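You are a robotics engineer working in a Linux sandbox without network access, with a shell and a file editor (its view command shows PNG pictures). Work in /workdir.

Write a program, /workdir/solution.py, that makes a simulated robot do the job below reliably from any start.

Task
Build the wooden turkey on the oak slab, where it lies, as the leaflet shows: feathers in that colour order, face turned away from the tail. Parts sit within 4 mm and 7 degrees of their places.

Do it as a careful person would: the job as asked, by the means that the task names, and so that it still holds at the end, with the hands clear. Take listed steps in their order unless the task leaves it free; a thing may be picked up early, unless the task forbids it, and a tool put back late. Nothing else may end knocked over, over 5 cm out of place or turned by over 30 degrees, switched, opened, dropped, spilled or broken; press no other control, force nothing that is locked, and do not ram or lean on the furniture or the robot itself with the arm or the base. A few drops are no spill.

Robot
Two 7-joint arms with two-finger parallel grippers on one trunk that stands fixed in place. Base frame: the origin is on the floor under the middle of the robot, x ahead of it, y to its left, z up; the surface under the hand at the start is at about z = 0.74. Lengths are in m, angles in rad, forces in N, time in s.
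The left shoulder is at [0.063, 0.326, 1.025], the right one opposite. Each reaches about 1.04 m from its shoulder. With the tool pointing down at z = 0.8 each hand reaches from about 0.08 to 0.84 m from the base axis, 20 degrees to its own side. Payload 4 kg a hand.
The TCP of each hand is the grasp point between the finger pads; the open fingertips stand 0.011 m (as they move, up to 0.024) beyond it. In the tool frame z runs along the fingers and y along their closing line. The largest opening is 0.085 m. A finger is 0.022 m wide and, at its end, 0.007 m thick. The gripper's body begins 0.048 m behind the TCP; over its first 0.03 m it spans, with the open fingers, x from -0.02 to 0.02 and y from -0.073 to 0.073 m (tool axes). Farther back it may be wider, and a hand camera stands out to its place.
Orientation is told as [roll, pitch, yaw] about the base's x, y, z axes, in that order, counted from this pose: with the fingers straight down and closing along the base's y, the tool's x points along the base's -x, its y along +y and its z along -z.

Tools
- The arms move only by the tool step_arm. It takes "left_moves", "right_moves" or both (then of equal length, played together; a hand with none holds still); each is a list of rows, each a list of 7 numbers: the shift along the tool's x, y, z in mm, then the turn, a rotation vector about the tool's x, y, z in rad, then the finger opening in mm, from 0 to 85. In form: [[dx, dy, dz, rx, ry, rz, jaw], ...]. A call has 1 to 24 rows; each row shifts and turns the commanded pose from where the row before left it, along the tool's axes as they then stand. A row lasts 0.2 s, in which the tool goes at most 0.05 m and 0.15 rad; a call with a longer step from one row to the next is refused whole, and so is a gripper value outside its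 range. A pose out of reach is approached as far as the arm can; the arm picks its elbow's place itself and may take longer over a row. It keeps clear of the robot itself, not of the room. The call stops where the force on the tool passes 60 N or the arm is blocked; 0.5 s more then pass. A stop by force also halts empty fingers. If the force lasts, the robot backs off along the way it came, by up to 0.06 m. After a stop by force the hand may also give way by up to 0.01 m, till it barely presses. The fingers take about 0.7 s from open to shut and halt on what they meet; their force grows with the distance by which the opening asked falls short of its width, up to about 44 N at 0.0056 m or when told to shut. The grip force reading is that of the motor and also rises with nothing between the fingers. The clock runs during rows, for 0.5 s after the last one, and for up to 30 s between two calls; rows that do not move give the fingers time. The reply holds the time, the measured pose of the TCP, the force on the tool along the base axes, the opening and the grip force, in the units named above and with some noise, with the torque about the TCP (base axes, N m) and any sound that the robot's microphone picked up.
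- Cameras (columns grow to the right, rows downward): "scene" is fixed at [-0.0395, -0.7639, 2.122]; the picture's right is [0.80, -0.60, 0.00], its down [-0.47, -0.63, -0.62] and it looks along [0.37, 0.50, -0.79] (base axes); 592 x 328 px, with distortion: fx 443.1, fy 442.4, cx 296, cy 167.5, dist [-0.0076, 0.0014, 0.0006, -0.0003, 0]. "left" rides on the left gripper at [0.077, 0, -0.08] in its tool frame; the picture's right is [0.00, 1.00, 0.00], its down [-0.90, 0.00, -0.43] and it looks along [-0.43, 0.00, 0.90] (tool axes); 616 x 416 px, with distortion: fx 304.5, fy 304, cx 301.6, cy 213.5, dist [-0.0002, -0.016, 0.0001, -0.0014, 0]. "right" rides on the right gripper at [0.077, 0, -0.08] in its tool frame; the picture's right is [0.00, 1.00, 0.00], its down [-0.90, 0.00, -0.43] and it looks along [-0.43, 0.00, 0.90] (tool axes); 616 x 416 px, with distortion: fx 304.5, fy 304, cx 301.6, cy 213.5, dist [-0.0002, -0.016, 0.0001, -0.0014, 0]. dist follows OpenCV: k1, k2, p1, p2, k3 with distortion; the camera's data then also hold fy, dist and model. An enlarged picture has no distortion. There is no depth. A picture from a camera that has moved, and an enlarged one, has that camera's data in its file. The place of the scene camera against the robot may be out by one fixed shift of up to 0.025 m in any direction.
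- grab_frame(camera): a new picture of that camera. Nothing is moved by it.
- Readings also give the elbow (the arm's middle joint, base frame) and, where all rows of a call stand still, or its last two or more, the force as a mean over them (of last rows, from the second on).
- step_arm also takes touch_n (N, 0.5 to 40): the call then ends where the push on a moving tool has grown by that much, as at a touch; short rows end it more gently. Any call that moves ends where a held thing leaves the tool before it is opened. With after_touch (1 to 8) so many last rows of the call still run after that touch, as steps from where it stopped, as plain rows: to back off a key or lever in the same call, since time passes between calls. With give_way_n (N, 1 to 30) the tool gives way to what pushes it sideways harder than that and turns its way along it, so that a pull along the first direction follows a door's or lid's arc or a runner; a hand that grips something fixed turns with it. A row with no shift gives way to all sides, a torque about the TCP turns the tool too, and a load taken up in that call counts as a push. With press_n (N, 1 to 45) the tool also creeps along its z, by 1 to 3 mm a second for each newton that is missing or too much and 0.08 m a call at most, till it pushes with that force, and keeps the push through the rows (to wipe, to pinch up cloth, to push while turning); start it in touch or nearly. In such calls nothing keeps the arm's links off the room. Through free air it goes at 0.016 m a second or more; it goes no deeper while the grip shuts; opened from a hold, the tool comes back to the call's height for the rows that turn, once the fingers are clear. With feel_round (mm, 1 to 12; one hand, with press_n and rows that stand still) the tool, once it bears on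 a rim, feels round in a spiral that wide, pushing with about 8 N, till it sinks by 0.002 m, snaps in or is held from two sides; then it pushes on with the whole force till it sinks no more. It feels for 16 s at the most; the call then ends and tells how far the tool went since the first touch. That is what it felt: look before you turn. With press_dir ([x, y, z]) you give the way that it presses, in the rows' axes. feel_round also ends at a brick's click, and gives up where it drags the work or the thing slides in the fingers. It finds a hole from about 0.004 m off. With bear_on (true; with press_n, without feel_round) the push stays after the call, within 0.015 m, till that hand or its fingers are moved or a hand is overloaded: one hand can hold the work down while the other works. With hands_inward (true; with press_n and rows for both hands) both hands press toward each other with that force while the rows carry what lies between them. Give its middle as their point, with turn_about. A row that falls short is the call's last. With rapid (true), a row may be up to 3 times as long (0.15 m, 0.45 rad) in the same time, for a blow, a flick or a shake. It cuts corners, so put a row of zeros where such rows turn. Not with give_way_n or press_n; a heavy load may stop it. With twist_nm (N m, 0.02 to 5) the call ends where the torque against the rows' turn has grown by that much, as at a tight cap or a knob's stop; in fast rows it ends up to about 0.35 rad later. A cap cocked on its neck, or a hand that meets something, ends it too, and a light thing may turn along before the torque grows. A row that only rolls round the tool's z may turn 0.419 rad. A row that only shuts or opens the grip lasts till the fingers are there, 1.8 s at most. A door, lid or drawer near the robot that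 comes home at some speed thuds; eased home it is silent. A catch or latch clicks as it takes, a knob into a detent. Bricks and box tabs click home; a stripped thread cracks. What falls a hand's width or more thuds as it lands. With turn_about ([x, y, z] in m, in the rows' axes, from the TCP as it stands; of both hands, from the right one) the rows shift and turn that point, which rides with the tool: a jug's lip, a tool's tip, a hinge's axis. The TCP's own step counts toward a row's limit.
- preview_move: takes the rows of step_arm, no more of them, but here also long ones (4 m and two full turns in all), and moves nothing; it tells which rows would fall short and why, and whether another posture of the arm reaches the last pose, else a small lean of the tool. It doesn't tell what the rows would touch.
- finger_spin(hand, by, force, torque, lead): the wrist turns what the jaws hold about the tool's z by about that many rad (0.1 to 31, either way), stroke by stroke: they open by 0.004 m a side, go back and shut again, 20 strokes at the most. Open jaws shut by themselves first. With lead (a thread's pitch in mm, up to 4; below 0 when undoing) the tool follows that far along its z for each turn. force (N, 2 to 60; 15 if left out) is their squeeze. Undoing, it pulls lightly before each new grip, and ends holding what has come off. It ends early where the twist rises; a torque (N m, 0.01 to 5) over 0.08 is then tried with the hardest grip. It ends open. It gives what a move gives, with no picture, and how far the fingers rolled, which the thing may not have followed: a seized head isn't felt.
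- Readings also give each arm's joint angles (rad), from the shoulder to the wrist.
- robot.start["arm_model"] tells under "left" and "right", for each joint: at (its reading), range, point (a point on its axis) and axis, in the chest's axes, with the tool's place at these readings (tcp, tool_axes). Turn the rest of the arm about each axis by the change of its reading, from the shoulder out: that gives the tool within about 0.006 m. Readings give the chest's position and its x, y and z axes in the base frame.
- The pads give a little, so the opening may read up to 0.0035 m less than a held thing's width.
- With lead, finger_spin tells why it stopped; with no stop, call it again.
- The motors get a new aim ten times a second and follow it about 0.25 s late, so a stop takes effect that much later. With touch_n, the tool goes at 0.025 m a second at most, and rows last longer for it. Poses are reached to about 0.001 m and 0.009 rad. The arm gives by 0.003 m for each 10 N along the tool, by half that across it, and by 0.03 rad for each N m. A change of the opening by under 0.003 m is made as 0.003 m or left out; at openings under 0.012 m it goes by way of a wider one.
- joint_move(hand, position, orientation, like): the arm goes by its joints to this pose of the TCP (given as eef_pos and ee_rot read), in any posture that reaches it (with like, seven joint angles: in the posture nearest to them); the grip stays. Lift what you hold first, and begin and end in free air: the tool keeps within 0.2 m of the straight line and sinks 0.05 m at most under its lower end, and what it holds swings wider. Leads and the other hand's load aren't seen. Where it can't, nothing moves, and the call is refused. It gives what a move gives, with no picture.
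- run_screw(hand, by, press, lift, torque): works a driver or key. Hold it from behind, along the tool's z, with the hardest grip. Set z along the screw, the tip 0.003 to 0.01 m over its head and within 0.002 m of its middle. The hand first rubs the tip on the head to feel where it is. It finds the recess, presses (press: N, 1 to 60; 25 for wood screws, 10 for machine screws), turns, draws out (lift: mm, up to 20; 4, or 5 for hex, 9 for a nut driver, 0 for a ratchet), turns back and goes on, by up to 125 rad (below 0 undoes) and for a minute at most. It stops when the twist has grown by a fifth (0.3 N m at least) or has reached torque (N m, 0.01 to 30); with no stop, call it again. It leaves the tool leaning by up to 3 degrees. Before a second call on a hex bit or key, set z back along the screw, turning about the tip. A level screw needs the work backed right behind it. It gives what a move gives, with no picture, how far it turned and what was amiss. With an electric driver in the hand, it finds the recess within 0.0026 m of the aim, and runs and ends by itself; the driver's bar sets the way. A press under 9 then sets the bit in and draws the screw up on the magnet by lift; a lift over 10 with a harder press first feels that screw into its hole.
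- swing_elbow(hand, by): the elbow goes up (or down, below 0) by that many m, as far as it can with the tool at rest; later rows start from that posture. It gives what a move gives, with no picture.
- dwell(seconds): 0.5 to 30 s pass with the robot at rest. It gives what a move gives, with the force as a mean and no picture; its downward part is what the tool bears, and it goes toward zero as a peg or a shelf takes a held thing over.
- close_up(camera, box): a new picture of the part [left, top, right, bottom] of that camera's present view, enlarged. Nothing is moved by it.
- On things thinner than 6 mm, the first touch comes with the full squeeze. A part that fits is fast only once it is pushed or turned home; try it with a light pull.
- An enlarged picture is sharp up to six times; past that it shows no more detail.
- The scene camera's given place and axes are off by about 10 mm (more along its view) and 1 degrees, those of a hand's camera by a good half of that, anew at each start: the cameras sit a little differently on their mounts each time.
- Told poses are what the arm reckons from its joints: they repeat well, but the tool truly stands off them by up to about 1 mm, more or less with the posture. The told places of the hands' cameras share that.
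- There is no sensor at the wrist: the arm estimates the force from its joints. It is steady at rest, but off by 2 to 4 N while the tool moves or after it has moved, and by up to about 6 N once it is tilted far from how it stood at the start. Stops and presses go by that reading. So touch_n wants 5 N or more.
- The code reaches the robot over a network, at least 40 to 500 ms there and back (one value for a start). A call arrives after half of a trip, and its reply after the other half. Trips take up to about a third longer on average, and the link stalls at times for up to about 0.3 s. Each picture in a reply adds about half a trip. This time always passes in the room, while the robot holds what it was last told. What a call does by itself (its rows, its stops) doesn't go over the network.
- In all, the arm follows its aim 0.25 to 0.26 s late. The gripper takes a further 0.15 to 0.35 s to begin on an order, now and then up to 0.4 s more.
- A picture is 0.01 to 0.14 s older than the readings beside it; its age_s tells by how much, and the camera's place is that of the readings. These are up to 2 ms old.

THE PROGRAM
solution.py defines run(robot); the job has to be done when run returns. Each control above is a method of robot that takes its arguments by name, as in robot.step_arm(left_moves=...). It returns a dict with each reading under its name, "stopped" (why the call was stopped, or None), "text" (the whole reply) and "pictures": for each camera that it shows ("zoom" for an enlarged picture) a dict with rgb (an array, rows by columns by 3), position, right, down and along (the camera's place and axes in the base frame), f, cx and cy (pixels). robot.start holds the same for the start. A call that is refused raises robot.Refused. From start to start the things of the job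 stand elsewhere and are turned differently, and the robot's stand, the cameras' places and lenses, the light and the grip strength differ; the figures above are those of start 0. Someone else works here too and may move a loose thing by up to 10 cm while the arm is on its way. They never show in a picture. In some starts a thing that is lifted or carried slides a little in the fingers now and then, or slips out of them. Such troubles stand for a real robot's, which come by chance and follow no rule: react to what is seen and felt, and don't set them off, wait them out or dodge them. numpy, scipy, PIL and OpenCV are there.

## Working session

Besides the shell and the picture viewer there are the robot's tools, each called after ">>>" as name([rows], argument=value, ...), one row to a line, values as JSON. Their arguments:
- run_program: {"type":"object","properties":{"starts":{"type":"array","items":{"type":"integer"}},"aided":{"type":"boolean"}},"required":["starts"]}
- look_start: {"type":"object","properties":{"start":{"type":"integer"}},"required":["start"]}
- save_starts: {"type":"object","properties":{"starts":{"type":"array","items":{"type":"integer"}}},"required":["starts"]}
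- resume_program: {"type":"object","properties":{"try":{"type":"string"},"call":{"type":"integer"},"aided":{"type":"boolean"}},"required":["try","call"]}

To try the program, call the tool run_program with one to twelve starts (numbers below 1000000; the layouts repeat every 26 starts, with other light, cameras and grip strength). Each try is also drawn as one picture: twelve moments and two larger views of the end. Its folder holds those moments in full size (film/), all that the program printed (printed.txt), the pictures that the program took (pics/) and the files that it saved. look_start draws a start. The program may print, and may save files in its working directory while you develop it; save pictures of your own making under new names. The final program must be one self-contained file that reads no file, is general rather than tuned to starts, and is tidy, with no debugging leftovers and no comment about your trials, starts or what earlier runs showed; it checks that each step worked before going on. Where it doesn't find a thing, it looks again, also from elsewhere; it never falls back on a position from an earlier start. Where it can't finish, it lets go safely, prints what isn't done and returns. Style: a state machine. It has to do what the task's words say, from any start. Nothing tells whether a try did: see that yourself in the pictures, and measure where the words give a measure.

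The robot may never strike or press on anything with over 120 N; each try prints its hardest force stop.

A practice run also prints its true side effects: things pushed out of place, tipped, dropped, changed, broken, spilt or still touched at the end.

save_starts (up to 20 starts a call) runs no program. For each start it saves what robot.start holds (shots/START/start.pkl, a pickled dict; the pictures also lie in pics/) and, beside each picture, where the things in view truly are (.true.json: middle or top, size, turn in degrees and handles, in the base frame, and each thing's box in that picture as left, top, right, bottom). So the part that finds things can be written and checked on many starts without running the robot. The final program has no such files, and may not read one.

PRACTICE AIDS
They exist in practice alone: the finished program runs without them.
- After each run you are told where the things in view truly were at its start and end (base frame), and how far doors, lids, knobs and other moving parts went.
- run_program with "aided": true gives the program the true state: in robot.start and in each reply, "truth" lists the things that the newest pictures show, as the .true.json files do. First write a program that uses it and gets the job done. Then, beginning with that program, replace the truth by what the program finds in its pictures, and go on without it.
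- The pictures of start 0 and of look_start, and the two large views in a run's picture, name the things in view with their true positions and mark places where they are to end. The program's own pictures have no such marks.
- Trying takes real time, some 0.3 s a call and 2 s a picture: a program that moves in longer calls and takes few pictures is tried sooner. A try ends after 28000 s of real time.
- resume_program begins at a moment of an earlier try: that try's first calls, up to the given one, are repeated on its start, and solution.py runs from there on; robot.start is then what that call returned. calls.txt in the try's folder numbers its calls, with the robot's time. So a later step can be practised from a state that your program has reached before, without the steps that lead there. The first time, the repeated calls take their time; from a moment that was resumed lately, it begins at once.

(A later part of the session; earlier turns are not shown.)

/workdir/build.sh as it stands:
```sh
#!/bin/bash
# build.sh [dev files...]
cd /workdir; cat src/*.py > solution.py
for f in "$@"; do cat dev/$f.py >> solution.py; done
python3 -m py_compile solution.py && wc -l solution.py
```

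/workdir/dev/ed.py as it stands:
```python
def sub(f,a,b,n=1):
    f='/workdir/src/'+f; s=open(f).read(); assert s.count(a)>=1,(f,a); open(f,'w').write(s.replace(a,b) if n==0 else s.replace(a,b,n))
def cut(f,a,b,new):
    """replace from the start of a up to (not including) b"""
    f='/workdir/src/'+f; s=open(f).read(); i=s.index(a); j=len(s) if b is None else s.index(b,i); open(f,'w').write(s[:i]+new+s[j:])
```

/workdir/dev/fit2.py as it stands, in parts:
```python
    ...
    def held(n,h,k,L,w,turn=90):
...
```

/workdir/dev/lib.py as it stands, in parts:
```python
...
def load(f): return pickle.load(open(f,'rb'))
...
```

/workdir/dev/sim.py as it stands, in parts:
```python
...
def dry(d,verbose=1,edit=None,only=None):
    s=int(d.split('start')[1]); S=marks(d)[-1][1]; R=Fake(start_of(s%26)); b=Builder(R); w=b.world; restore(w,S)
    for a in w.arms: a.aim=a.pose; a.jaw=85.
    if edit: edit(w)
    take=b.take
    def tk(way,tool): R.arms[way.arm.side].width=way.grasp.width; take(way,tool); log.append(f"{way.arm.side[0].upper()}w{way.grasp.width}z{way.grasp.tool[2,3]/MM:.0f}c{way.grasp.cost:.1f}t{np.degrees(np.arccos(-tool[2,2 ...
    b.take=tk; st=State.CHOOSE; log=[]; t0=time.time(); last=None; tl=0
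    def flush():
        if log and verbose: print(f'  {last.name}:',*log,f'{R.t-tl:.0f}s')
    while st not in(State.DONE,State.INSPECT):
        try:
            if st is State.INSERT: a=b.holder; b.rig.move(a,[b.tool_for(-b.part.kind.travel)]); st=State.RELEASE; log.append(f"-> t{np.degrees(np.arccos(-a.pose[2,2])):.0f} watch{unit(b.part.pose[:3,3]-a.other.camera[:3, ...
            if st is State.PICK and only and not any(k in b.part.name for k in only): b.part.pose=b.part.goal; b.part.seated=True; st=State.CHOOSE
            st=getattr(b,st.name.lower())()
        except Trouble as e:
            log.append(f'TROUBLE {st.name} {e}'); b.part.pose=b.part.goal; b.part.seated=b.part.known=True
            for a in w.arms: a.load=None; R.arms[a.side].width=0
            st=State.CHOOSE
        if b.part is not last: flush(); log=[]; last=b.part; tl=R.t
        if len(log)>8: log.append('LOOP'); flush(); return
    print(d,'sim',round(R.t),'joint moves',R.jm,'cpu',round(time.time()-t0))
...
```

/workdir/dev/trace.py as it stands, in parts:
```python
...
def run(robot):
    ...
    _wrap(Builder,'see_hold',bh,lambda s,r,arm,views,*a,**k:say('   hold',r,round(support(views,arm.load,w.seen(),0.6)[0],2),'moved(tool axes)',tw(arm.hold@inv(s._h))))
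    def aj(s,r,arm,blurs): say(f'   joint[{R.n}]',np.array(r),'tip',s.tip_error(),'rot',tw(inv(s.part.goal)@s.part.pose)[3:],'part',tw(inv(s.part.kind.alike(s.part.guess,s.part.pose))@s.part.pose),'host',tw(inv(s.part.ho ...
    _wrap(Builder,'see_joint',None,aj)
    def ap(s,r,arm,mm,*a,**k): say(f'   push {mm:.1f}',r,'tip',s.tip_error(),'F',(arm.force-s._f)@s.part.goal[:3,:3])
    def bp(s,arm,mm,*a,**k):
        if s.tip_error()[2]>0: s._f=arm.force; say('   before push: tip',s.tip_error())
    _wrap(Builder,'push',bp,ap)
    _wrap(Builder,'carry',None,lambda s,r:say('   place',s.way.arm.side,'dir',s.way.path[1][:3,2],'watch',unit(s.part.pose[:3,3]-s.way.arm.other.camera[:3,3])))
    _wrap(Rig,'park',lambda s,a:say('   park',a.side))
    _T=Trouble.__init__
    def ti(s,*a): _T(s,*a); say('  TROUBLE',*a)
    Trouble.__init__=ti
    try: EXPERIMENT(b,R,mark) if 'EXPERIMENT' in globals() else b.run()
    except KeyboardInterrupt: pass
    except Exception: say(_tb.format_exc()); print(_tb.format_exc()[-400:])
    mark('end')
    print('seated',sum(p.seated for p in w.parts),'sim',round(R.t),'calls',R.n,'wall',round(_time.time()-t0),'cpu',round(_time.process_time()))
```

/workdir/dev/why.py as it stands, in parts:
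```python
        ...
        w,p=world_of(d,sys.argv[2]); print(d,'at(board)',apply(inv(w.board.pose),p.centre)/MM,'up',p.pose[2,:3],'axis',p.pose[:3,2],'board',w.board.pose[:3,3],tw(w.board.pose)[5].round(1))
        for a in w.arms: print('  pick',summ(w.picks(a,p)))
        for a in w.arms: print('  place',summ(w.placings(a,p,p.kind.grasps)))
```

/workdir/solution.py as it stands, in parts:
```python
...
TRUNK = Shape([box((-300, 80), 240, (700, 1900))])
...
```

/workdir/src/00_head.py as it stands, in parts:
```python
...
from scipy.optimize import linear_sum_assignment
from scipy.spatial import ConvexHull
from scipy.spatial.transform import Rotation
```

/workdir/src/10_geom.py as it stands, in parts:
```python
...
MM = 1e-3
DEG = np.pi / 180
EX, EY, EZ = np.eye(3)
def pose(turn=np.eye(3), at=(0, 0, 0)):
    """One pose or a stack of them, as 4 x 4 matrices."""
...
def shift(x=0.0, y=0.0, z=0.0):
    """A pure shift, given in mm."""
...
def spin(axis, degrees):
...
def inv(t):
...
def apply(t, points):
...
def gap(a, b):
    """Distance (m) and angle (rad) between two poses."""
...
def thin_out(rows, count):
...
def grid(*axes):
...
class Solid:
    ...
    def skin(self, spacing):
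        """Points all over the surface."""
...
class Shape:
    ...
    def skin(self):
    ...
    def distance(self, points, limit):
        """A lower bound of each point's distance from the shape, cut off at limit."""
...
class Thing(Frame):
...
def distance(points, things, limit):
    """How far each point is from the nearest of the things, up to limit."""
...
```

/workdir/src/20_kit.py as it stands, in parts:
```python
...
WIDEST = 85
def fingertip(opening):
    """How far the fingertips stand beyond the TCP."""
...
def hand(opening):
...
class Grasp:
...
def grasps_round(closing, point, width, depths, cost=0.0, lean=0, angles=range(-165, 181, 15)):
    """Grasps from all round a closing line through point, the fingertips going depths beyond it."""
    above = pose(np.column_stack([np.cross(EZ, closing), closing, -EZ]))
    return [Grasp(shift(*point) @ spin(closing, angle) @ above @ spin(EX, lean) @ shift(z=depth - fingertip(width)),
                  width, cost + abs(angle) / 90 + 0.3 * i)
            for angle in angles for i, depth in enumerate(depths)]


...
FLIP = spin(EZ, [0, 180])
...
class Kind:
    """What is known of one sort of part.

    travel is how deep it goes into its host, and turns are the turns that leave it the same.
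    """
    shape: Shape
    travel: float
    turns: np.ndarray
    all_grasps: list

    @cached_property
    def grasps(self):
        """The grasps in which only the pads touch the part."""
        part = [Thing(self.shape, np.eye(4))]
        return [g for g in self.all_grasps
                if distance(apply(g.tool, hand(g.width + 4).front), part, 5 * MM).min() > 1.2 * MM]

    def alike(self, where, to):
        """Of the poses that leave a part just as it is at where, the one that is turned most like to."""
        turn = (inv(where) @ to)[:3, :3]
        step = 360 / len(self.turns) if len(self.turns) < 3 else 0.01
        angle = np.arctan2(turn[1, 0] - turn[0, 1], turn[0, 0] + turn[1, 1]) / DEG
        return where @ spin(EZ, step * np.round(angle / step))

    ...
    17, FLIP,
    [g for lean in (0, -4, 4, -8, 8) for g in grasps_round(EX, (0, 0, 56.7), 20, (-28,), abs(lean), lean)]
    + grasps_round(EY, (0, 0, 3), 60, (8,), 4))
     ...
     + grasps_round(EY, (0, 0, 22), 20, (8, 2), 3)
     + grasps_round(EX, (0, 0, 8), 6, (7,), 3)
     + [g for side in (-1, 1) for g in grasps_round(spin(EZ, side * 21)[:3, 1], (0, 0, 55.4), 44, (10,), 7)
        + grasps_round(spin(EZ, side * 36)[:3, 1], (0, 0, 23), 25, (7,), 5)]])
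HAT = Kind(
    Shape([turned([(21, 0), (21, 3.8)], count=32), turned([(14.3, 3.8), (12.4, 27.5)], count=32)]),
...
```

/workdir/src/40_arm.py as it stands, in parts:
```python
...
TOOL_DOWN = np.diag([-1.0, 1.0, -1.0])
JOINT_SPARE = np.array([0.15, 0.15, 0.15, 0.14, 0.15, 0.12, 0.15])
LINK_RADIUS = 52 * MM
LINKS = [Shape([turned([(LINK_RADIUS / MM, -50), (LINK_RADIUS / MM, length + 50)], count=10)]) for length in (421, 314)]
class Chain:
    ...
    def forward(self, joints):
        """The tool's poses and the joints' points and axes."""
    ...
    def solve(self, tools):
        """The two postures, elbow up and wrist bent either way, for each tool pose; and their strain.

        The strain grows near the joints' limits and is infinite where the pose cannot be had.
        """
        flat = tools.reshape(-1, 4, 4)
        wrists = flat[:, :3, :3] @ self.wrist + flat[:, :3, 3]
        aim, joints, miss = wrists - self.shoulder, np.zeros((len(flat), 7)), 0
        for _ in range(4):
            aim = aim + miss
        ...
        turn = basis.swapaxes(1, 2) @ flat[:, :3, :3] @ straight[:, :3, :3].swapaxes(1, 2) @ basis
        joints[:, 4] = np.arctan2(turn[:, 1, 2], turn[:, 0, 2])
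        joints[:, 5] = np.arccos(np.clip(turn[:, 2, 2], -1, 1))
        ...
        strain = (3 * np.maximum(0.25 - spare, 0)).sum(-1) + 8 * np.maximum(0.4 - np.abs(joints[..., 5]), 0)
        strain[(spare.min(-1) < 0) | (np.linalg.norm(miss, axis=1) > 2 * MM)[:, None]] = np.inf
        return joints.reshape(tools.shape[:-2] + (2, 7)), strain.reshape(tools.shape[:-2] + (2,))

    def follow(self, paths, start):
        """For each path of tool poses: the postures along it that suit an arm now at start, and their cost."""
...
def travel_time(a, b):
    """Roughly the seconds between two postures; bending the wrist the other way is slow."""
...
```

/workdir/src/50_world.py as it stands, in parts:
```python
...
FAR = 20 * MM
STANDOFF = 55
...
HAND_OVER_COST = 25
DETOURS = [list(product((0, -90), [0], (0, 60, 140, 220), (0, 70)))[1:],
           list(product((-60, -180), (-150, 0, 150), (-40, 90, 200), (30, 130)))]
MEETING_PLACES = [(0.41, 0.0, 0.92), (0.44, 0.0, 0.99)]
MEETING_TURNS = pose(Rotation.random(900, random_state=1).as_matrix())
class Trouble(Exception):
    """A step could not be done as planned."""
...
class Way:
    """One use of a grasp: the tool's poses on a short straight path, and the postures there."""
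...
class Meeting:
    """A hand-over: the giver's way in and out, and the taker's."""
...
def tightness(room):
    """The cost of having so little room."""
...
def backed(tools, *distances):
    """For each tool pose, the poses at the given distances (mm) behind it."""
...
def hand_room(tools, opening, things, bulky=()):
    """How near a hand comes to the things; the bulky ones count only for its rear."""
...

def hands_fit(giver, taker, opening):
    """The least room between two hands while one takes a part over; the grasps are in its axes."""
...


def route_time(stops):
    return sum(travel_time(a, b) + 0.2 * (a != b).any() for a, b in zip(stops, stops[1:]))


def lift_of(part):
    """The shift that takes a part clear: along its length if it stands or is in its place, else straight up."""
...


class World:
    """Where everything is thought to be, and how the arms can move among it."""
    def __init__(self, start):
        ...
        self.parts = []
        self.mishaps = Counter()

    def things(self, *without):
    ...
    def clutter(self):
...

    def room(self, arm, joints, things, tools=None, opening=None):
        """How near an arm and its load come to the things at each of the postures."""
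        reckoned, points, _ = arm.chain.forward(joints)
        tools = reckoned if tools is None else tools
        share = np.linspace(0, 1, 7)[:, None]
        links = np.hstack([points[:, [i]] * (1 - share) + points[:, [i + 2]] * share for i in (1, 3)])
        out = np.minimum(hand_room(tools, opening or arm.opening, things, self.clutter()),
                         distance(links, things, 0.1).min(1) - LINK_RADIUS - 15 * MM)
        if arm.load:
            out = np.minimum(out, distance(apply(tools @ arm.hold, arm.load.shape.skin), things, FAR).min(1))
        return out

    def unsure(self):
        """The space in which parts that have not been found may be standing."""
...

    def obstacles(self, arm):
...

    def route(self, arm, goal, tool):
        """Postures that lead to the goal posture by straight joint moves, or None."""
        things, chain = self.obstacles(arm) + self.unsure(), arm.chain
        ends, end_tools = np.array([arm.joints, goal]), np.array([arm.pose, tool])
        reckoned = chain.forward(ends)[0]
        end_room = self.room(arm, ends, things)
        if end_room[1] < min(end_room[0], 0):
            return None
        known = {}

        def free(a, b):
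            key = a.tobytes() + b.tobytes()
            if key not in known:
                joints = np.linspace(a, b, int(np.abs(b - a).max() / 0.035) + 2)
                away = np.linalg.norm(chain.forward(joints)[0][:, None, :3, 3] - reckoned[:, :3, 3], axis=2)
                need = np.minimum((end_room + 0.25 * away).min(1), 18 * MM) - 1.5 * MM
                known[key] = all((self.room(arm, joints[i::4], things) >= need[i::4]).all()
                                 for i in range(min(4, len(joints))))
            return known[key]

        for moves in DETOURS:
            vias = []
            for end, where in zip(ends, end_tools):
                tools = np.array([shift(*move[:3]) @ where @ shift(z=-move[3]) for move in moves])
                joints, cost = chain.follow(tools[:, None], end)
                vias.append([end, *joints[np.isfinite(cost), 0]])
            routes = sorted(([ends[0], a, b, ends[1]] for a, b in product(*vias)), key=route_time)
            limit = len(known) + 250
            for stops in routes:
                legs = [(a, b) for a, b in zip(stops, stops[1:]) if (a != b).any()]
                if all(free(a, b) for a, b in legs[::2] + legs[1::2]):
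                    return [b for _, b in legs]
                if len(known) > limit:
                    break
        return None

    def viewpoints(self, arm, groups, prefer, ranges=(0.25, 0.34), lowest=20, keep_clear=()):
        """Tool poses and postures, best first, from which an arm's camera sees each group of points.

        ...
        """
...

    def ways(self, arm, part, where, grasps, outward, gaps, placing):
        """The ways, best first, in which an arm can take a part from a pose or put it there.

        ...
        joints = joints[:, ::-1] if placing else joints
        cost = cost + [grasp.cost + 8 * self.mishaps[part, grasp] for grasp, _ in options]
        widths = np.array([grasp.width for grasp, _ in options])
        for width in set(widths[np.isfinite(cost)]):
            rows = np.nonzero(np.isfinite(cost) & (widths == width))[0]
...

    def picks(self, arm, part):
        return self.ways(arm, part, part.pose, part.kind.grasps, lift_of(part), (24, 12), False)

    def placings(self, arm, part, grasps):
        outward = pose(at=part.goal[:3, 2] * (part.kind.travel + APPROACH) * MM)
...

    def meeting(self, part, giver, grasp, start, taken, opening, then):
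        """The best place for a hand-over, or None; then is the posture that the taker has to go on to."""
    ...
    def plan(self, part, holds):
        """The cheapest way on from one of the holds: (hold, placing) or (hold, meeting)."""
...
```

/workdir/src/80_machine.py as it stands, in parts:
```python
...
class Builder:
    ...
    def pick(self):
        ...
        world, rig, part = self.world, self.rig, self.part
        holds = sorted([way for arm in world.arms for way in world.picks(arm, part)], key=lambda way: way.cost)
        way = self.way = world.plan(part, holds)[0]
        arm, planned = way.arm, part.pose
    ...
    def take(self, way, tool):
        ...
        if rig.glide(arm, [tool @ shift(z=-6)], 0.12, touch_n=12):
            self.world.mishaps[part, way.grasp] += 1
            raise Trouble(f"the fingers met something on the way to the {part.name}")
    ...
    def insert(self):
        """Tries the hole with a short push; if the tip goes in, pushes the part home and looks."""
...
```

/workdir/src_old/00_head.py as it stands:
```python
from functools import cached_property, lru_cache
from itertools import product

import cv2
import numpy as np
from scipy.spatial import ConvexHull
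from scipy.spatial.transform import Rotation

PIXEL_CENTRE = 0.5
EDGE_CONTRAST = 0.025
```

View /workdir/v/a.png

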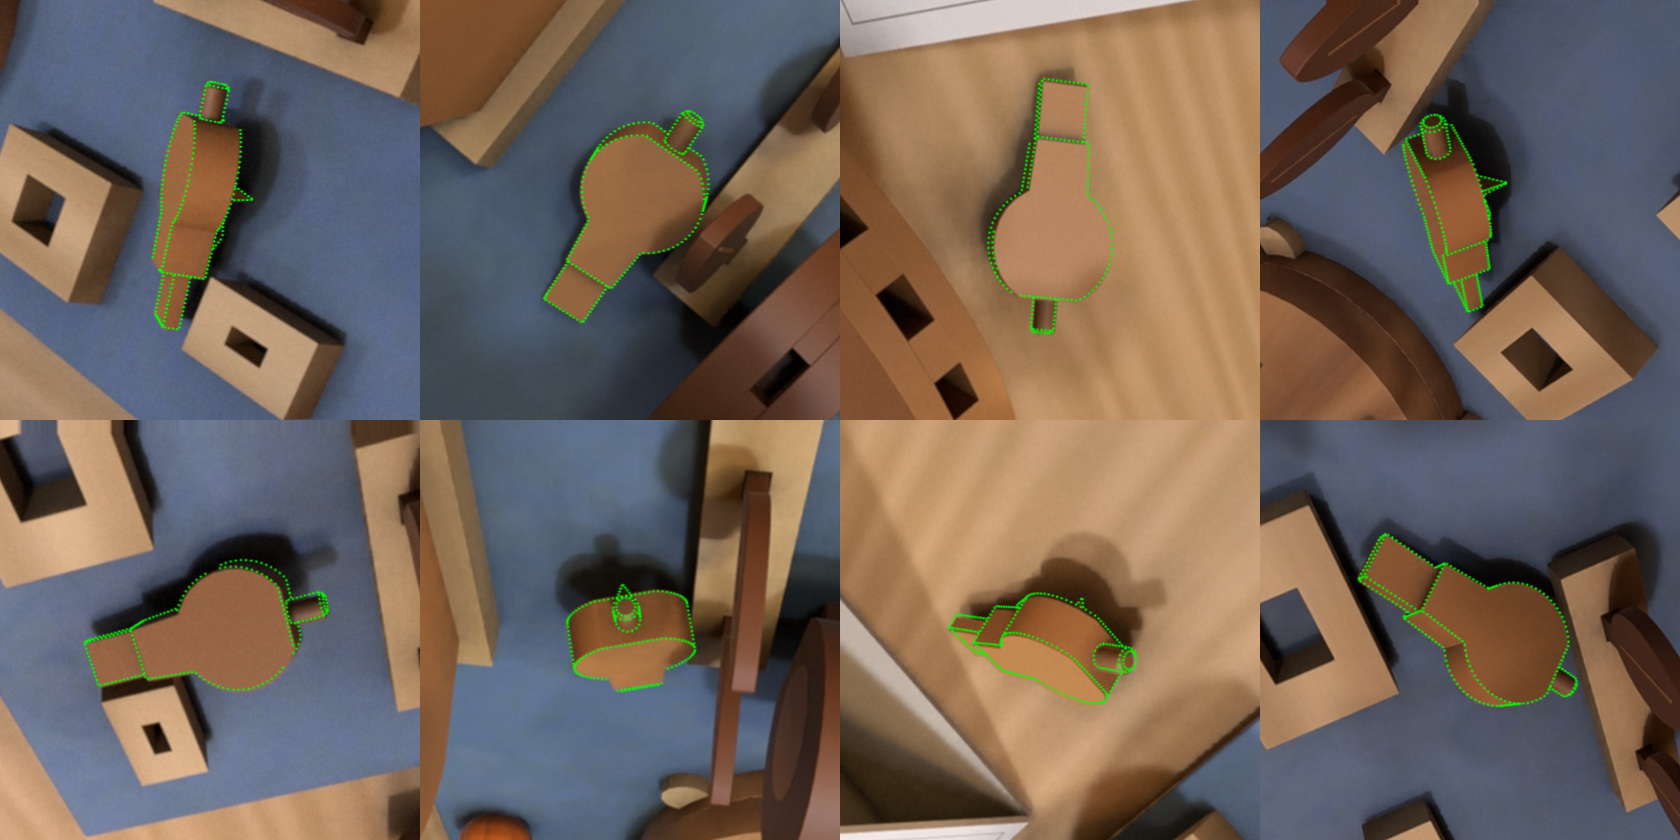

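```bash
cd /workdir; PYTHONPATH=dev python3 - <<'E'
from ed import *
cut('20_kit.py',"    return [Grasp(shift(*point) @ spin(closing, angle)","            for angle in angles",'''    last = shift(z=-16) @ spin(EX, lean) @ shift(z=16 - fingertip(width))
    return [Grasp(shift(*point) @ spin(closing, angle) @ above @ shift(z=depth) @ last,
                  width, cost + abs(angle) / 90 + 0.3 * i)
''')
sub('20_kit.py',"part, 5 * MM).min() > 1.2 * MM]","part, 5 * MM).min() > 0.5 * MM]")
sub('20_kit.py',"for lean in (0, -4, 4, -8, 8) for g in grasps_round(EX, (0, 0, 56.7), 20, (-28,), abs(lean), lean)]","for lean in (0, -2, 2, -4, 4) for g in grasps_round(EX, (0, 0, 56.7), 20, (-28,), 2 * abs(lean), lean)]")
cut('20_kit.py',"     + grasps_round(EX, (0, 0, 8), 6, (7,), 3)\n","HAT = Kind(","     + grasps_round(EX, (0, 0, 8), 6, (7,), 3)])\n")
sub('10_geom.py','''    @cached_property
    def core(self):''','''    @cached_property
    def fine_skin(self):
        return np.vstack([s.skin(max(2 * MM, self.radius / 22)) for s in self.solids])

    @cached_property
    def core(self):''')
sub('50_world.py','''def route_time(stops):''','''def pinches(part, things):
    """Grasps from above that suit the way a part lies: the pads meet it at opposite places."""
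    points, found = apply(part.pose, part.shape.fine_skin) - part.centre, {}
    for yaw, tilt, lean in product(range(0, 180, 15), (-40, -20, 0, 20, 40), (-14, 0, 14)):
        turn = pose(at=part.centre) @ spin(EZ, yaw) @ pose(TOOL_DOWN) @ spin(EY, tilt) @ spin(EX, lean)
        local = np.float32(points @ turn[:3, :3] / MM)
        x, y, z = local.T
        places = grid(np.arange(x.min(), x.max(), 5), np.arange(z.min() + 4, min(z.max(), z.min() + 36), 2))
        aside, beyond = np.abs(x - np.float32(places[:, :1])), z - np.float32(places[:, 1:])
        sure, maybe = (aside < 9) & (beyond < -2), (aside < 13) & (beyond < 2)
        ends, touches, wedge = [], [], 0
        for side in (-1, 1):
            heights = np.where(sure, side * y, -99)
            top = heights.max(1)
            wedge = wedge + np.where(maybe, side * y, -99).max(1) - top
            touching = np.float32(heights > top[:, None] - 0.7)
            touches.append(touching @ local[:, ::2] / touching.sum(1, keepdims=True))
            ends.append(side * top)
        width, middle = ends[1] - ends[0], (ends[0] + ends[1]) / 2
        skew = np.arctan2(np.linalg.norm(touches[0] - touches[1], axis=1), width) / DEG
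        depth = places[:, 1] - np.maximum(touches[0], touches[1])[:, 1]
        cost = 5 + (skew / 12) ** 2 + wedge + 0.4 * np.maximum(8 - depth, 0) + np.abs(places[:, 0]) / 25
        good = np.nonzero((width > 5) & (width < WIDEST - 10) & (skew < 22) & (wedge < 2.2))[0]
        if not len(good):
            continue
        tips = np.c_[places[good, 0], middle[good], places[good, 1]][:, None] + grid((-11, 0, 11), [0], [0])
        tips = np.hstack([tips + np.outer(side * (width[good] / 2 + out), EY)[:, None]
                          for side in (-1, 1) for out in (0, 6, 13)])
        for i, total in zip(good, cost[good] + tightness(distance(apply(turn, tips * MM), things, FAR).min(1))):
            tool = inv(part.pose) @ turn @ shift(places[i, 0], middle[i], places[i, 1] - fingertip(width[i]))
            key = (yaw // 30, tilt, round(places[i, 0] / 10))
            if total < found.get(key, (np.inf,))[0]:
                found[key] = (total, tool, round(width[i]), cost[i])
    best = sorted(found.values(), key=lambda item: item[0])[:80]
    return [Grasp(tool @ roll, width, cost) for _, tool, width, cost in best for roll in FLIP]


def route_time(stops):''')
cut('50_world.py',"    def picks(self, arm, part):","    def placings(",'''    def picks(self, part):
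        """The ways, best first, in which either arm can take a part from where it is."""
        grasps = part.kind.grasps + (pinches(part, self.things(part)) if part.pose[2, 2] < 0.96 else [])
        return sorted((way for arm in self.arms
                       for way in self.ways(arm, part, part.pose, grasps, lift_of(part), (24, 12, 7), False)),
                      key=lambda way: way.cost)

''')
sub('80_machine.py',"        holds = sorted([way for arm in world.arms for way in world.picks(arm, part)], key=lambda way: way.cost)\n        way = self.way = world.plan(part, holds)[0]","        way = self.way = world.plan(part, world.picks(part))[0]")
cut('50_world.py',"    def room(self, arm","    def unsure(",'''    def room(self, arm, joints, things, tools=None, opening=None):
        """How near an arm and its load come to the things at each of the postures."""
        tools = arm.chain.forward(joints)[0] if tools is None else tools
        out = np.minimum(hand_room(tools, opening or arm.opening, things, self.clutter()),
                         link_room(arm, joints, things))
        if arm.load:
            out = np.minimum(out, distance(apply(tools @ arm.hold, arm.load.shape.skin), things, FAR).min(1))
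        return out

''')
sub('50_world.py','''def hands_fit(''','''def link_room(arm, joints, things):
    """How near an arm's two long links come to the things at each of the postures."""
    points, share = arm.chain.forward(joints)[1], np.linspace(0, 1, 7)[:, None]
    links = np.hstack([points[:, [i]] * (1 - share) + points[:, [i + 2]] * share for i in (1, 3)])
    return distance(links, things, 0.1).min(1) - LINK_RADIUS - 15 * MM


def hands_fit(''')
sub('50_world.py',"        widths = np.array([grasp.width for grasp, _ in options])\n","        cost += tightness(link_room(arm, joints.reshape(-1, 7), things).reshape(-1, 3).min(1))\n        widths = np.array([grasp.width for grasp, _ in options])\n")
E
sed -i "s/for a in w.arms: print('  pick',summ(w.picks(a,p)))/t=time.time(); P=w.picks(p); print('  pick',round(time.time()-t),summ(P)[:500])/" dev/why.py
cd dev;  python3 why.py 009_start2 tail; python3 why.py 009_start1,009_start2,009_start17,009_start22 head | grep -v place
```

```text
009_start2 at(board) [ 160.   -260.     59.35] up [-0. -0.  1.] axis [0. 0. 1.] board [0.64 0.12 0.75] 0.1
  pick 0 r20 n4 c11 t30 z[-0.1 -0.5 -0.9]
  place l20 n46 c2 t0 z[ 0.  0. -1.]
  place r20 n29 c2 t30 z[ 0.  -0.5 -0.9]
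009_start1 at(board) [ -18.33 -268.47   10.42] up [0.83 0.55 0.11] axis [0.99 0.12 0.11] board [ 0.59 -0.08  0.75] 0.0
  pick 8 r44 n20 c9 tnan z[-0.8 -0.5 -0.1]; r58 n5 c10 t20 z[-0.6 -0.8  0.1]; r74 n11 c10 tnan z[-0.8 -0.5 -0.1]; r42 n10 c10 t14 z[-0.9 -0.4 -0.3]; r57 n2 c10 t40 z[-0.4 -0.9  0.3]; r41 n10 c11 t24 z[-0.7 -0.6 -0.5]; r43 n21 c11 tnan z[-0.8 -0.5 -0.1]; r54 n3 c11 t24 z[-1.  -0.2 -0.1]; r56 n3 c11 t14 z[-0.8 -0.4 -0.3]; l54 n3 c11 t40 z[-1.   0.1  0. ]; r75 n5 c12 t14 z[-0.8 -0.5  0.1]; r65 n4 c12 t40 z[-0.3 -1.  -0. ]; r72 n2 c12 t20 z[-0.6 -0.8  0. ]; l44 n4 c12 t40 z[-0.9 -0.1  0.4]; r52 n4 c12 tnan z
009_start2 at(board) [  90.74 -220.82    9.95] up [ 0.92 -0.24  0.3 ] axis [ 0.03 -0.95  0.3 ] board [0.64 0.12 0.75] 0.1
  pick 5 r41 n7 c9 tnan z[-0.9  0.2 -0.3]; r58 n2 c10 t20 z[-0.9 -0.1 -0.4]; r48 n4 c10 t20 z[-1.  -0.1 -0.2]; r7 n4 c10 t40 z[-0.5  0.1 -0.8]; l67 n4 c10 t42 z[-0.8 -0.5 -0.3]; l66 n10 c10 t40 z[-0.8 -0.4 -0.4]; r67 n8 c11 tnan z[-0.9  0.2 -0.3]; l48 n2 c11 t20 z[-1.  -0.1 -0.2]; r66 n11 c11 t20 z[-0.9 -0.1 -0.4]; r47 n2 c12 tnan z[-0.9  0.2 -0.3]; l52 n2 c12 t24 z[-0.9 -0.2 -0.3]; l41 n4 c13 t20 z[-1.  0. -0.]; r21 n2 c13 tnan z[-0.9  0.2 -0.3]; r57 n1 c13 tnan z[-0.9  0.2 -0.3]; r63 n2 c13 t20 z[-0.9 
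009_start17 at(board) [ 265.66 -319.46    1.36] up [ 0.82 -0.54  0.2 ] axis [-0.63 -0.75  0.2 ] board [0.59 0.03 0.75] 0.1
  pick 3 r42 n2 c9 t14 z[-0.9  0.4 -0.3]; r41 n2 c9 t24 z[-1.   0.2 -0.1]; r48 n2 c9 t24 z[-0.9  0.2 -0.3]; r43 n8 c10 t40 z[-0.5  0.3 -0.8]; r66 n2 c22 t20 z[-0.9  0.2 -0.2]; r65 n2 c22 t20 z[-0.9  0.2 -0.2]; r57 n1 c24 t40 z[-0.9 -0.1 -0.4]
009_start22 at(board) [   4.87 -217.23   10.16] up [0.83 0.55 0.12] axis [ 0.55 -0.83  0.12] board [0.59 0.02 0.75] 0.1
  pick 6 r43 n12 c10 tnan z[-0.8 -0.6 -0.1]; l53 n4 c10 t20 z[-0.7 -0.7  0.1]; l58 n4 c10 t40 z[-0.4 -0.9  0.3]; r44 n12 c10 tnan z[-0.8 -0.6 -0.1]; r58 n8 c11 tnan z[-0.8 -0.6 -0.1]; r53 n4 c11 t20 z[-0.7 -0.7  0.1]; l43 n2 c11 t20 z[-0.7 -0.7  0.2]; l66 n4 c11 t40 z[-0.3 -0.9  0.1]; l44 n4 c12 t40 z[-0.4 -0.8  0.4]; r52 n2 c12 t20 z[-0.9 -0.3 -0.4]; r42 n12 c12 t40 z[-0.5 -0.7  0.5]; r54 n2 c13 t24 z[-0.5 -0.8 -0.2]; r55 n2 c13 t14 z[-0.7 -0.6 -0.3]; l42 n8 c13 t40 z[-0.5 -0.7  0.5]; r21 n3 c14 t24 z[-/workdir/dev/why.py:12: RuntimeWarning: invalid value encountered in arccos
  return '; '.join(f"{k[0]}{k[1]} n{len(v)} c{v[0].cost:.0f} t{np.degrees(np.arccos(-v[0].path[1,2,2])):.0f} z{v[0].grasp.tool[:3,2].round(1)}" for k,v in by.items())
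```

```bash
cd /workdir; PYTHONPATH=dev python3 - <<'E'
from ed import *
sub('50_world.py','''        ends, touches, wedge = [], [], 0
''','''        ends, touches, wedge, slight = [], [], 0, 0
''')
sub('50_world.py','''            ends.append(side * top)
''','''            ends.append(side * top)
            slight = slight + 8 / touching.sum(1)
''')
sub('50_world.py',"cost = 5 + (skew / 12) ** 2 + wedge + 0.4","cost = 3 + (skew / 12) ** 2 + wedge + slight + 0.4")
cut('50_world.py',"def hands_fit(","def pinches(",'''def takers(held, grasps, turns):
    """The grasps, each in all its turns, that a second hand can come to while one holds the part.

    Gives for each the turned grasp, the grasp itself and the cost of its tightness.
    """
    out, giver = [], [Thing(hand(held.width).shape, held.tool)]
    for width in {grasp.width for grasp in grasps}:
        options = [(turn @ grasp.tool, grasp) for grasp in grasps if grasp.width == width
                   for turn in thin_out(turns, 8) if held.tool[:3, 2] @ (turn @ grasp.tool)[:3, 2] < 0.3]
        if options:
            rooms = hand_room(backed(np.array([tool for tool, _ in options]), 0, 20), width + 20, giver).min(1)
            out += [(Grasp(tool, width, grasp.cost), grasp, tightness(room - 3 * MM) + 2 * held.tool[:3, 2] @ tool[:3, 2])
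                    for (tool, grasp), room in zip(options, rooms) if room > 4 * MM]
    return out


def lets_go(held, taken):
    """Whether the giving hand can open and back off from the taking one."""
    return hand_room(backed(held.tool, 0, 20), held.width + 14, [Thing(hand(taken.width).shape, taken.tool)]).min() > 4 * MM


''')
cut('50_world.py',"    def meeting(self",None,'''    def meeting(self, part, hold, taken, then):
        """The best place for a hand-over, or None; then is the posture that the taker has to go on to."""
        giver, taker, grasp, things = hold.arm, hold.arm.other, hold.grasp, self.things(part)
        middle, opening = pose(at=-(grasp.tool[:3, 3] + taken.tool[:3, 3]) / 2), taken.width + 20
        places = np.concatenate([pose(at=at) @ MEETING_TURNS @ middle for at in MEETING_PLACES])
        gives, takes = backed(places @ grasp.tool, 0, STANDOFF), backed(places @ taken.tool, STANDOFF, 0)
        give_joints, give_cost = giver.chain.follow(gives, hold.joints[-1])
        take_joints, take_cost = taker.chain.follow(takes, taker.joints)
        cost = give_cost + take_cost + (0 if then is None else travel_time(take_joints[:, 1], then))
        for i in np.argsort(cost)[:min(80, np.isfinite(cost).sum())]:
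            links = giver.things(give_joints[i, 0], gives[i, 0], grasp.width)[1:]
            if min(hand_room(gives[i], grasp.width, things, self.clutter()).min(),
                   self.room(taker, take_joints[i], things + links, takes[i], opening).min()) > 15 * MM:
                return Meeting(Way(giver, grasp, gives[i], give_joints[i], grasp.width + 14, give_cost[i]),
                               Way(taker, taken, takes[i], take_joints[i], opening, take_cost[i]))
        return None

    def hand_overs(self, part, holds, ends):
        """Hand-overs, best first: to a grasp that can seat the part, then to one that leads to such a grasp."""
        kind, options = part.kind, []
        for hold in holds:
            last = ends[hold.arm.other]
            options += [(hold.cost + cost + last[grasp][0].cost + self.wariness(part, taken), hold, taken,
                         last[grasp][0].joints[2]) for taken, grasp, cost in takers(hold.grasp, last, kind.turns)]
        yield from sorted(options, key=lambda option: option[0])[:60]
        options = [(hold.cost + cost + grasp.cost + self.wariness(part, taken) + 2 * HAND_OVER_COST, hold, taken, None)
                   for hold in holds for taken, grasp, cost in takers(hold.grasp, kind.grasps, kind.turns)]
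        for cost, hold, taken, then in sorted(options, key=lambda option: option[0])[:400]:
            if any(tight < 6 and lets_go(taken, last) for last, _, tight in takers(taken, ends[hold.arm], kind.turns)):
                yield cost, hold, taken, then

    def plan(self, part, holds):
        """The cheapest way on from one of the holds: (hold, placing) or (hold, meeting)."""
        ends, direct, unlike_holds = {arm: {} for arm in self.arms}, (np.inf, None, None), {}
        for arm in self.arms:
            own = [hold for hold in holds if hold.arm is arm]
            for way in self.placings(arm, part, list(dict.fromkeys([hold.grasp for hold in own] + part.kind.grasps))):
                way.cost -= travel_time(arm.joints, way.joints[2])
                for hold in (hold for hold in own if hold.grasp is way.grasp):
                    cost = hold.cost + way.cost + travel_time(hold.joints[-1], way.joints[2])
                    direct = (cost, hold, way) if cost < direct[0] else direct
                if way.grasp in part.kind.grasps:
                    ends[arm].setdefault(way.grasp, []).append(way)
        for hold in holds:
            place = np.round(np.r_[hold.grasp.tool[:3, 3] / (15 * MM), hold.grasp.tool[:3, 2] * 1.5])
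            unlike_holds.setdefault((hold.arm, *place), hold)
        if holds and direct[0] > holds[0].cost + HAND_OVER_COST:
            for cost, hold, taken, then in self.hand_overs(part, list(unlike_holds.values())[:16], ends):
                if cost + HAND_OVER_COST > direct[0]:
                    break
                meeting = lets_go(hold.grasp, taken) and self.meeting(part, hold, taken, then)
                if meeting:
                    return hold, meeting
        if not direct[1]:
            raise Trouble(f"no way to bring the {part.name} to its place")
        return direct[1:]

''')
sub('50_world.py',"grasp.cost + 8 * self.mishaps[part, grasp] for","grasp.cost + self.wariness(part, grasp) for")
sub('50_world.py',"        self.mishaps = Counter()","        self.mishaps = []")
sub('50_world.py','''    def ways(self, arm''','''    def wariness(self, part, grasp):
        """The cost of a grasp's being like those that have failed on this part."""
        return sum(8 for other, failed in self.mishaps
                   if other is part and (np.array(gap(failed.tool, grasp.tool)) < (10 * MM, 25 * DEG)).all())

    def ways(self, arm''')
sub('80_machine.py',"self.world.mishaps[part, way.grasp] += 1","self.world.mishaps.append((part, way.grasp))",0)
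E
sed -i 's/np.arccos(-v\[0\].path\[1,2,2\])/np.arccos(min(1,-v[0].path[1,2,2]))/' dev/why.py; sed -i 's/np.arccos(-tool\[2,2\])/np.arccos(min(1,-tool[2,2]))/; s/np.arccos(-a.pose\[2,2\])/np.arccos(min(1,-a.pose[2,2]))/' dev/sim.py
cd dev; (python3 sim.py 009_start1,009_start22 tail,body,wing,head) > /tmp/a.txt 2>&1 &
cd /workdir/dev; python3 sim.py 009_start19,009_start17,009_start2 tail,body,head; wait; cat /tmp/a.txt
```

```text
  tail: Rw20z103c0.3t30 TROUBLE CARRY no free way for the right arm 14s
  body: Rw80z81c0.3t15 -> t15 watch[ 0.3 -0.9 -0.5] 30s
  head: Rw42z68c6.9t42 -> t41 watch[-0.  -0.9 -0.5] 42s
009_start19 sim 87 joint moves 4 cpu 46
  tail: Rw20z103c0.3t30 -> t30 watch[ 0.5 -0.7 -0.5] 37s
  body: Rw36z64c1.1t64 Lw80z74c1.0t80 -> t45 watch[ 0.5  0.7 -0.5] 45s
  head: Rw64z56c12.0t20 Lw41z59c2.3t69 -> t75 watch[-0.1  0.9 -0.5] 57s
009_start17 sim 139 joint moves 3 cpu 44
  tail: Rw20z103c8.3t30 -> t30 watch[ 0.8  0.3 -0.5] 31s
  body: Rw80z74c1.0t45 -> t45 watch[ 0.5 -0.7 -0.5] 31s
  head: Rw67z56c9.1t0 Lw41z64c2.0t22 -> t45 watch[-0.4  0.8 -0.5] 68s
009_start2 sim 130 joint moves 5 cpu 33
  tail: Rw20z110c0.0t0 -> t0 watch[ 0.8 -0.2 -0.5] 29s
  body: Rw80z82c0.0t0 -> t0 watch[-0.3 -0.8 -0.5] 34s
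  wing: Rw6z73c0.5t15 -> t80 watch[ 0.9 -0.1 -0.4] 33s
  wing: Rw6z84c1.2t15 Lw36z50c3.8t56 -> t84 watch[-0.1  0.4 -0.9] 54s
  head: Rw41z62c8.8t24 TROUBLE HAND_OVER the arms cannot get out of each other's way 13s
009_start1 sim 161 joint moves 1 cpu 95
  tail: Rw20z103c0.3t30 -> t30 watch[ 0.8  0.  -0.6] 31s
  body: Rw26z4c4.0t0 TROUBLE HAND_OVER no free way for the right arm 16s
  wing: Rw6z73c0.5t15 -> t80 watch[ 0.8 -0.1 -0.6] 26s
  wing: Lw36z57c3.3t30 -> t69 watch[ 0.2  0.4 -0.9] 39s
  head: Rw22z32c12.4t24 Lw41z64c2.5t31 -> t60 watch[-0.1  0.9 -0.5] 55s
009_start22 sim 166 joint moves 2 cpu 53
```

```bash
cd /workdir/dev; cat > /tmp/r1.py <<'E'
import sys; sys.path.insert(0,'/workdir/dev')
import sim,lib
from lib import *
_r=World.route
def route(s,arm,goal,tool):
    t=time.time(); r=_r(s,arm,goal,tool)
    if r is None:
        things=s.obstacles(arm)+s.unsure(); ends=np.array([arm.joints,goal])
        print('NO ROUTE',arm.side,round(time.time()-t,1),'from',arm.joints,arm.pose[:3,3],'to',goal,tool[:3,3],'other',arm.other.pose[:3,3])
        for k in (0,1):
            rs=[(round(float(s.room(arm,ends[[k]],[t])[0]/MM),1),getattr(t,'name',i)) for i,t in enumerate(things)]; print('    ',sorted(rs,key=lambda x:x[0])[:3],len(things))
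    return r
World.route=route
sim.dry(sys.argv[1],only=sys.argv[2].split(','))
E
python3 /tmp/r1.py 009_start19 tail; python3 /tmp/r1.py 009_start22 body;  python3 /tmp/r1.py 009_start1 tail,body,wing,head | grep -A3 "NO ROUTE"
```

```text
NO ROUTE right 1.3 from [-0.2   1.16 -0.32  0.54 -0.23  1.49  1.66] [ 0.75 -0.26  0.89] to [ 0.29  0.83  0.    1.18 -0.59  1.04  1.56] [ 0.63 -0.    0.9 ] other [0.43 0.17 1.1 ]
     [(19.5, 1), (20.0, 0), (20.0, 2)] 22
     [(20.0, 0), (20.0, 1), (20.0, 2)] 22
NO ROUTE right 1.4 from [-0.2   1.16 -0.32  0.54 -0.23  1.49  1.66] [ 0.75 -0.26  0.89] to [ 0.29  0.83  0.    1.18 -0.59  1.04  1.56] [ 0.63 -0.    0.9 ] other [0.4  0.42 1.03]
     [(19.5, 1), (20.0, 0), (20.0, 2)] 22
     [(20.0, 0), (20.0, 1), (20.0, 2)] 22
  tail: Rw20z103c0.3t30 TROUBLE CARRY no free way for the right arm 14s
009_start19 sim 14 joint moves 0 cpu 7
NO ROUTE right 0.0 from [-0.2   0.65  0.    1.78  0.    0.71  1.39] [ 0.51 -0.42  0.81] to [1.37 1.02 0.   1.68 1.22 1.77 1.56] [ 0.41 -0.02  0.97] other [0.4  0.42 1.03]
     [(20.0, 0), (20.0, 1), (20.0, 2)] 22
     [(-34.9, 0), (20.0, 1), (20.0, 2)] 22
NO ROUTE right 0.0 from [-0.2   0.65  0.    1.78  0.    0.71  1.39] [ 0.51 -0.42  0.81] to [1.37 1.02 0.   1.68 1.22 1.77 1.56] [ 0.41 -0.02  0.97] other [0.4  0.42 1.03]
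     [(20.0, 0), (20.0, 1), (20.0, 2)] 22
     [(-34.9, 0), (20.0, 1), (20.0, 2)] 22
  body: Rw26z4c4.0t0 TROUBLE HAND_OVER no free way for the right arm 17s
009_start22 sim 17 joint moves 1 cpu 9
NO ROUTE left 1.9 from [ 1.04  0.56  0.04  2.36  2.63  0.86 -1.  ] [ 0.45 -0.06  0.92] to [-0.26  0.13  0.    1.77 -0.    1.24 -0.79] [0.4  0.42 1.03] other [ 0.64 -0.32  0.88]
     [(13.5, 0), (20.0, 1), (20.0, 2)] 23
     [(20.0, 0), (20.0, 1), (20.0, 2)] 23
NO ROUTE left 2.1 from [ 1.04  0.56  0.04  2.36  2.63  0.86 -1.  ] [ 0.45 -0.06  0.92] to [-0.26  0.13  0.    1.77 -0.    1.24 -1.31] [0.4  0.42 1.03] other [ 0.64 -0.32  0.88]
     [(13.5, 0), (20.0, 1), (20.0, 2)] 23
     [(20.0, 0), (20.0, 1), (20.0, 2)] 23
  wing: Rw6z84c1.2t15 Lw36z50c3.8t56 -> t84 watch[-0.1  0.4 -0.9] 54s
NO ROUTE left 1.6 from [ 1.2   1.19  0.17  2.27  2.3   1.54 -1.49] [0.5  0.   0.85] to [-0.26  0.13  0.    1.77 -0.    1.24 -1.31] [0.4  0.42 1.03] other [ 0.59 -0.33  0.83]
     [(-10.5, 0), (20.0, 1), (20.0, 2)] 23
     [(20.0, 0), (20.0, 1), (20.0, 2)] 23
NO ROUTE left 1.8 from [ 1.2   1.19  0.17  2.27  2.3   1.54 -1.49] [0.5  0.   0.85] to [-0.58  0.25  0.    1.62 -0.    1.27 -1.52] [0.4  0.55 1.03] other [ 0.59 -0.33  0.83]
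     [(-10.5, 0), (20.0, 1), (20.0, 2)] 23
     [(20.0, 0), (20.0, 1), (20.0, 2)] 23
NO ROUTE left 1.6 from [ 1.2   1.19  0.17  2.27  2.3   1.54 -1.49] [0.5  0.   0.85] to [-0.26  0.13  0.    1.77 -0.    1.24 -1.83] [0.4  0.42 1.03] other [ 0.59 -0.33  0.83]
     [(-10.5, 0), (20.0, 1), (20.0, 2)] 23
     [(20.0, 0), (20.0, 1), (20.0, 2)] 23
NO ROUTE left 1.6 from [ 1.2   1.19  0.17  2.27  2.3   1.54 -1.49] [0.5  0.   0.85] to [-0.26  0.13  0.    1.77 -0.    1.24 -1.31] [0.4  0.42 1.03] other [ 0.4  -0.55  1.03]
     [(-10.5, 0), (20.0, 1), (20.0, 2)] 23
     [(20.0, 0), (20.0, 1), (20.0, 2)] 23
NO ROUTE left 1.7 from [ 1.2   1.19  0.17  2.27  2.3   1.54 -1.49] [0.5  0.   0.85] to [-0.58  0.25  0.    1.62 -0.    1.27 -1.52] [0.4  0.55 1.03] other [ 0.4  -0.55  1.03]
     [(-10.5, 0), (20.0, 1), (20.0, 2)] 23
     [(20.0, 0), (20.0, 1), (20.0, 2)] 23
NO ROUTE left 1.6 from [ 1.2   1.19  0.17  2.27  2.3   1.54 -1.49] [0.5  0.   0.85] to [-0.26  0.13  0.    1.77 -0.    1.24 -1.83] [0.4  0.42 1.03] other [ 0.4  -0.55  1.03]
     [(-10.5, 0), (20.0, 1), (20.0, 2)] 23
     [(20.0, 0), (20.0, 1), (20.0, 2)] 23
  head: Rw41z62c8.8t24 TROUBLE HAND_OVER the arms cannot get out of each other's way 13s
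```

```bash
cd /workdir; PYTHONPATH=dev python3 - <<'E'
from ed import *
cut('50_world.py',"    def route(self","    def viewpoints(",'''    def route(self, arm, goal, tool):
        """Postures that lead to the goal posture by straight joint moves, or None."""
        things, chain = self.obstacles(arm) + self.unsure(), arm.chain
        ends = np.array([arm.joints, goal])
        end_places, end_room = chain.forward(ends)[0][:, :3, 3], self.room(arm, ends, things)
        if end_room[1] < min(end_room[0], 0):
            return None

        def clear(joints):
            away = np.linalg.norm(chain.forward(joints)[0][:, None, :3, 3] - end_places, axis=2)
            return self.room(arm, joints, things) >= np.minimum((end_room + 0.25 * away).min(1), 18 * MM) - 1.5 * MM

        @lru_cache(maxsize=None)
        def free(a, b):
            joints = np.linspace(stops[a], stops[b], int(np.abs(stops[a] - stops[b]).max() / 0.035) + 2)
            return all(clear(joints[i::4]).all() for i in (1, 3, 2, 0) if i < len(joints))

        stops = ends
        if free(0, 1):
            return [goal]
        for more in detours(arm, ends, (arm.pose, tool), self.dice):
            stops = np.vstack([stops, more[clear(more)]]) if len(more) else stops
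            times = travel_time(stops[:, None], stops) + 0.3
            for _ in range(400):
                before = dijkstra(times, indices=0, return_predecessors=True)[1]
                if before[1] < 0:
                    break
                path = [1]
                while path[0]:
                    path.insert(0, before[path[0]])
                blocked = next((leg for leg in zip(path, path[1:]) if not free(*sorted(leg))), None)
                if blocked is None:
                    return list(stops[path[1:]])
                times[blocked] = times[blocked[::-1]] = 0
        return None

''')
cut('50_world.py',"def route_time(","def lift_of(",'''def detours(arm, ends, tools, dice):
    """Sets of postures by which a route may go round things: over and behind its ends, then anywhere near."""
    vias = []
    for end, tool in zip(ends, tools):
        moved = np.array([shift(x, 0, z) @ tool @ shift(z=-back) for x, z, back in DETOURS])
        joints, cost = arm.chain.follow(moved[:, None], end)
        vias.append(joints[np.isfinite(cost), 0])
    yield np.vstack(vias)
    for scatter in (0.2, 0.45):
        shares = np.clip(dice.uniform(-0.3, 1.3, (30, 1)), 0, 1)
        joints = ends[0] + shares * (ends[1] - ends[0]) + dice.normal(0, scatter, (30, 7)) * (1, 1, 0, 1, 1, 1, 1)
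        yield np.clip(joints, arm.chain.limits[:, 0] + JOINT_SPARE, arm.chain.limits[:, 1] - JOINT_SPARE)


''')
cut('50_world.py',"DETOURS = [","MEETING_PLACES","DETOURS = grid((0, -90), (0, 60, 140, 220), (0, 70))[1:]\n")
sub('50_world.py',"        self.mishaps = []","        self.mishaps, self.dice = [], np.random.default_rng(0)")
sub('00_head.py',"from scipy.spatial import ConvexHull","from scipy.sparse.csgraph import dijkstra\nfrom scipy.spatial import ConvexHull")
sub('50_world.py','''            if min(hand_room(gives[i], grasp.width, things, self.clutter()).min(),
''','''            if min(hand_room(gives[i], grasp.width, things, self.clutter()).min(),
                   link_room(giver, give_joints[i], things).min(),
''')
cut('50_world.py',"def link_room(","def takers(",'''def link_room(arm, joints, things):
    """How near an arm's two long links come to the things at each of the postures."""
    points, share = arm.chain.forward(joints)[1], np.linspace(0, 1, 7)[:, None]
    links = np.hstack([points[:, [i]] * (1 - share) + points[:, [i + 2]] * share for i in (1, 3)])
    return distance(links, things, 0.2).min(1) - LINK_RADIUS - 15 * MM


''')
sub('40_arm.py','''        joints[:, 4] = np.arctan2(turn''','''        cramped = np.maximum(ELBOW_ROOM - TRUNK.distance(points[:, 3], 1.0), 0) / (10 * MM)
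        joints[:, 4] = np.arctan2(turn''')
sub('40_arm.py','''        strain[(spare.min(-1) < 0)''','''        strain += cramped[:, None]
        strain[(spare.min(-1) < 0)''')
sub('40_arm.py',"LINK_RADIUS = 52 * MM","LINK_RADIUS, ELBOW_ROOM = 52 * MM, 150 * MM")
E
cd dev; python3 /tmp/r1.py 009_start19 tail; python3 /tmp/r1.py 009_start22 body;  python3 /tmp/r1.py 009_start1 tail,body,wing,head
```

```text
  tail: Rw20z103c0.3t30 -> t30 watch[-0.4 -0.6 -0.7] 30s
009_start19 sim 30 joint moves 0 cpu 6
  body: Rw26z4c4.0t0 Lw80z82c0.0t73 -> t0 watch[-0.1  0.9 -0.5] 60s
009_start22 sim 60 joint moves 2 cpu 11
  tail: Rw20z110c0.0t0 -> t0 watch[ 0.7 -0.2 -0.6] 29s
  body: Rw80z82c0.0t0 -> t0 watch[-0.3 -0.8 -0.5] 32s
  wing: Rw6z73c0.5t15 -> t80 watch[ 0.9 -0.1 -0.4] 32s
  wing: Rw6z84c1.2t15 Lw36z50c3.8t56 -> t84 watch[-0.1  0.4 -0.9] 54s
NO ROUTE left 1.7 from [ 1.18  1.18  0.15  2.27  2.3   1.56 -1.48] [0.5  0.   0.85] to [-0.26  0.13  0.    1.77 -0.    1.24 -1.31] [0.4  0.42 1.03] other [ 0.59 -0.33  0.83]
     [(-7.9, 0), (20.0, 1), (20.0, 2)] 23
     [(20.0, 0), (20.0, 1), (20.0, 2)] 23
  head: Rw41z62c8.8t24 Lw41z68c2.3t67 -> t45 watch[-0.1  0.9 -0.5] 59s
009_start1 sim 207 joint moves 4 cpu 40
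```

```bash
cd /workdir; sed -i "s/_wrap(Rig,'park',lambda s,a:say('   park',a.side))/_wrap(Rig,'park',lambda s,a,*k:say('   park',a.side))/" dev/trace.py; ./build.sh log trace
```

```text
2103 solution.py
```

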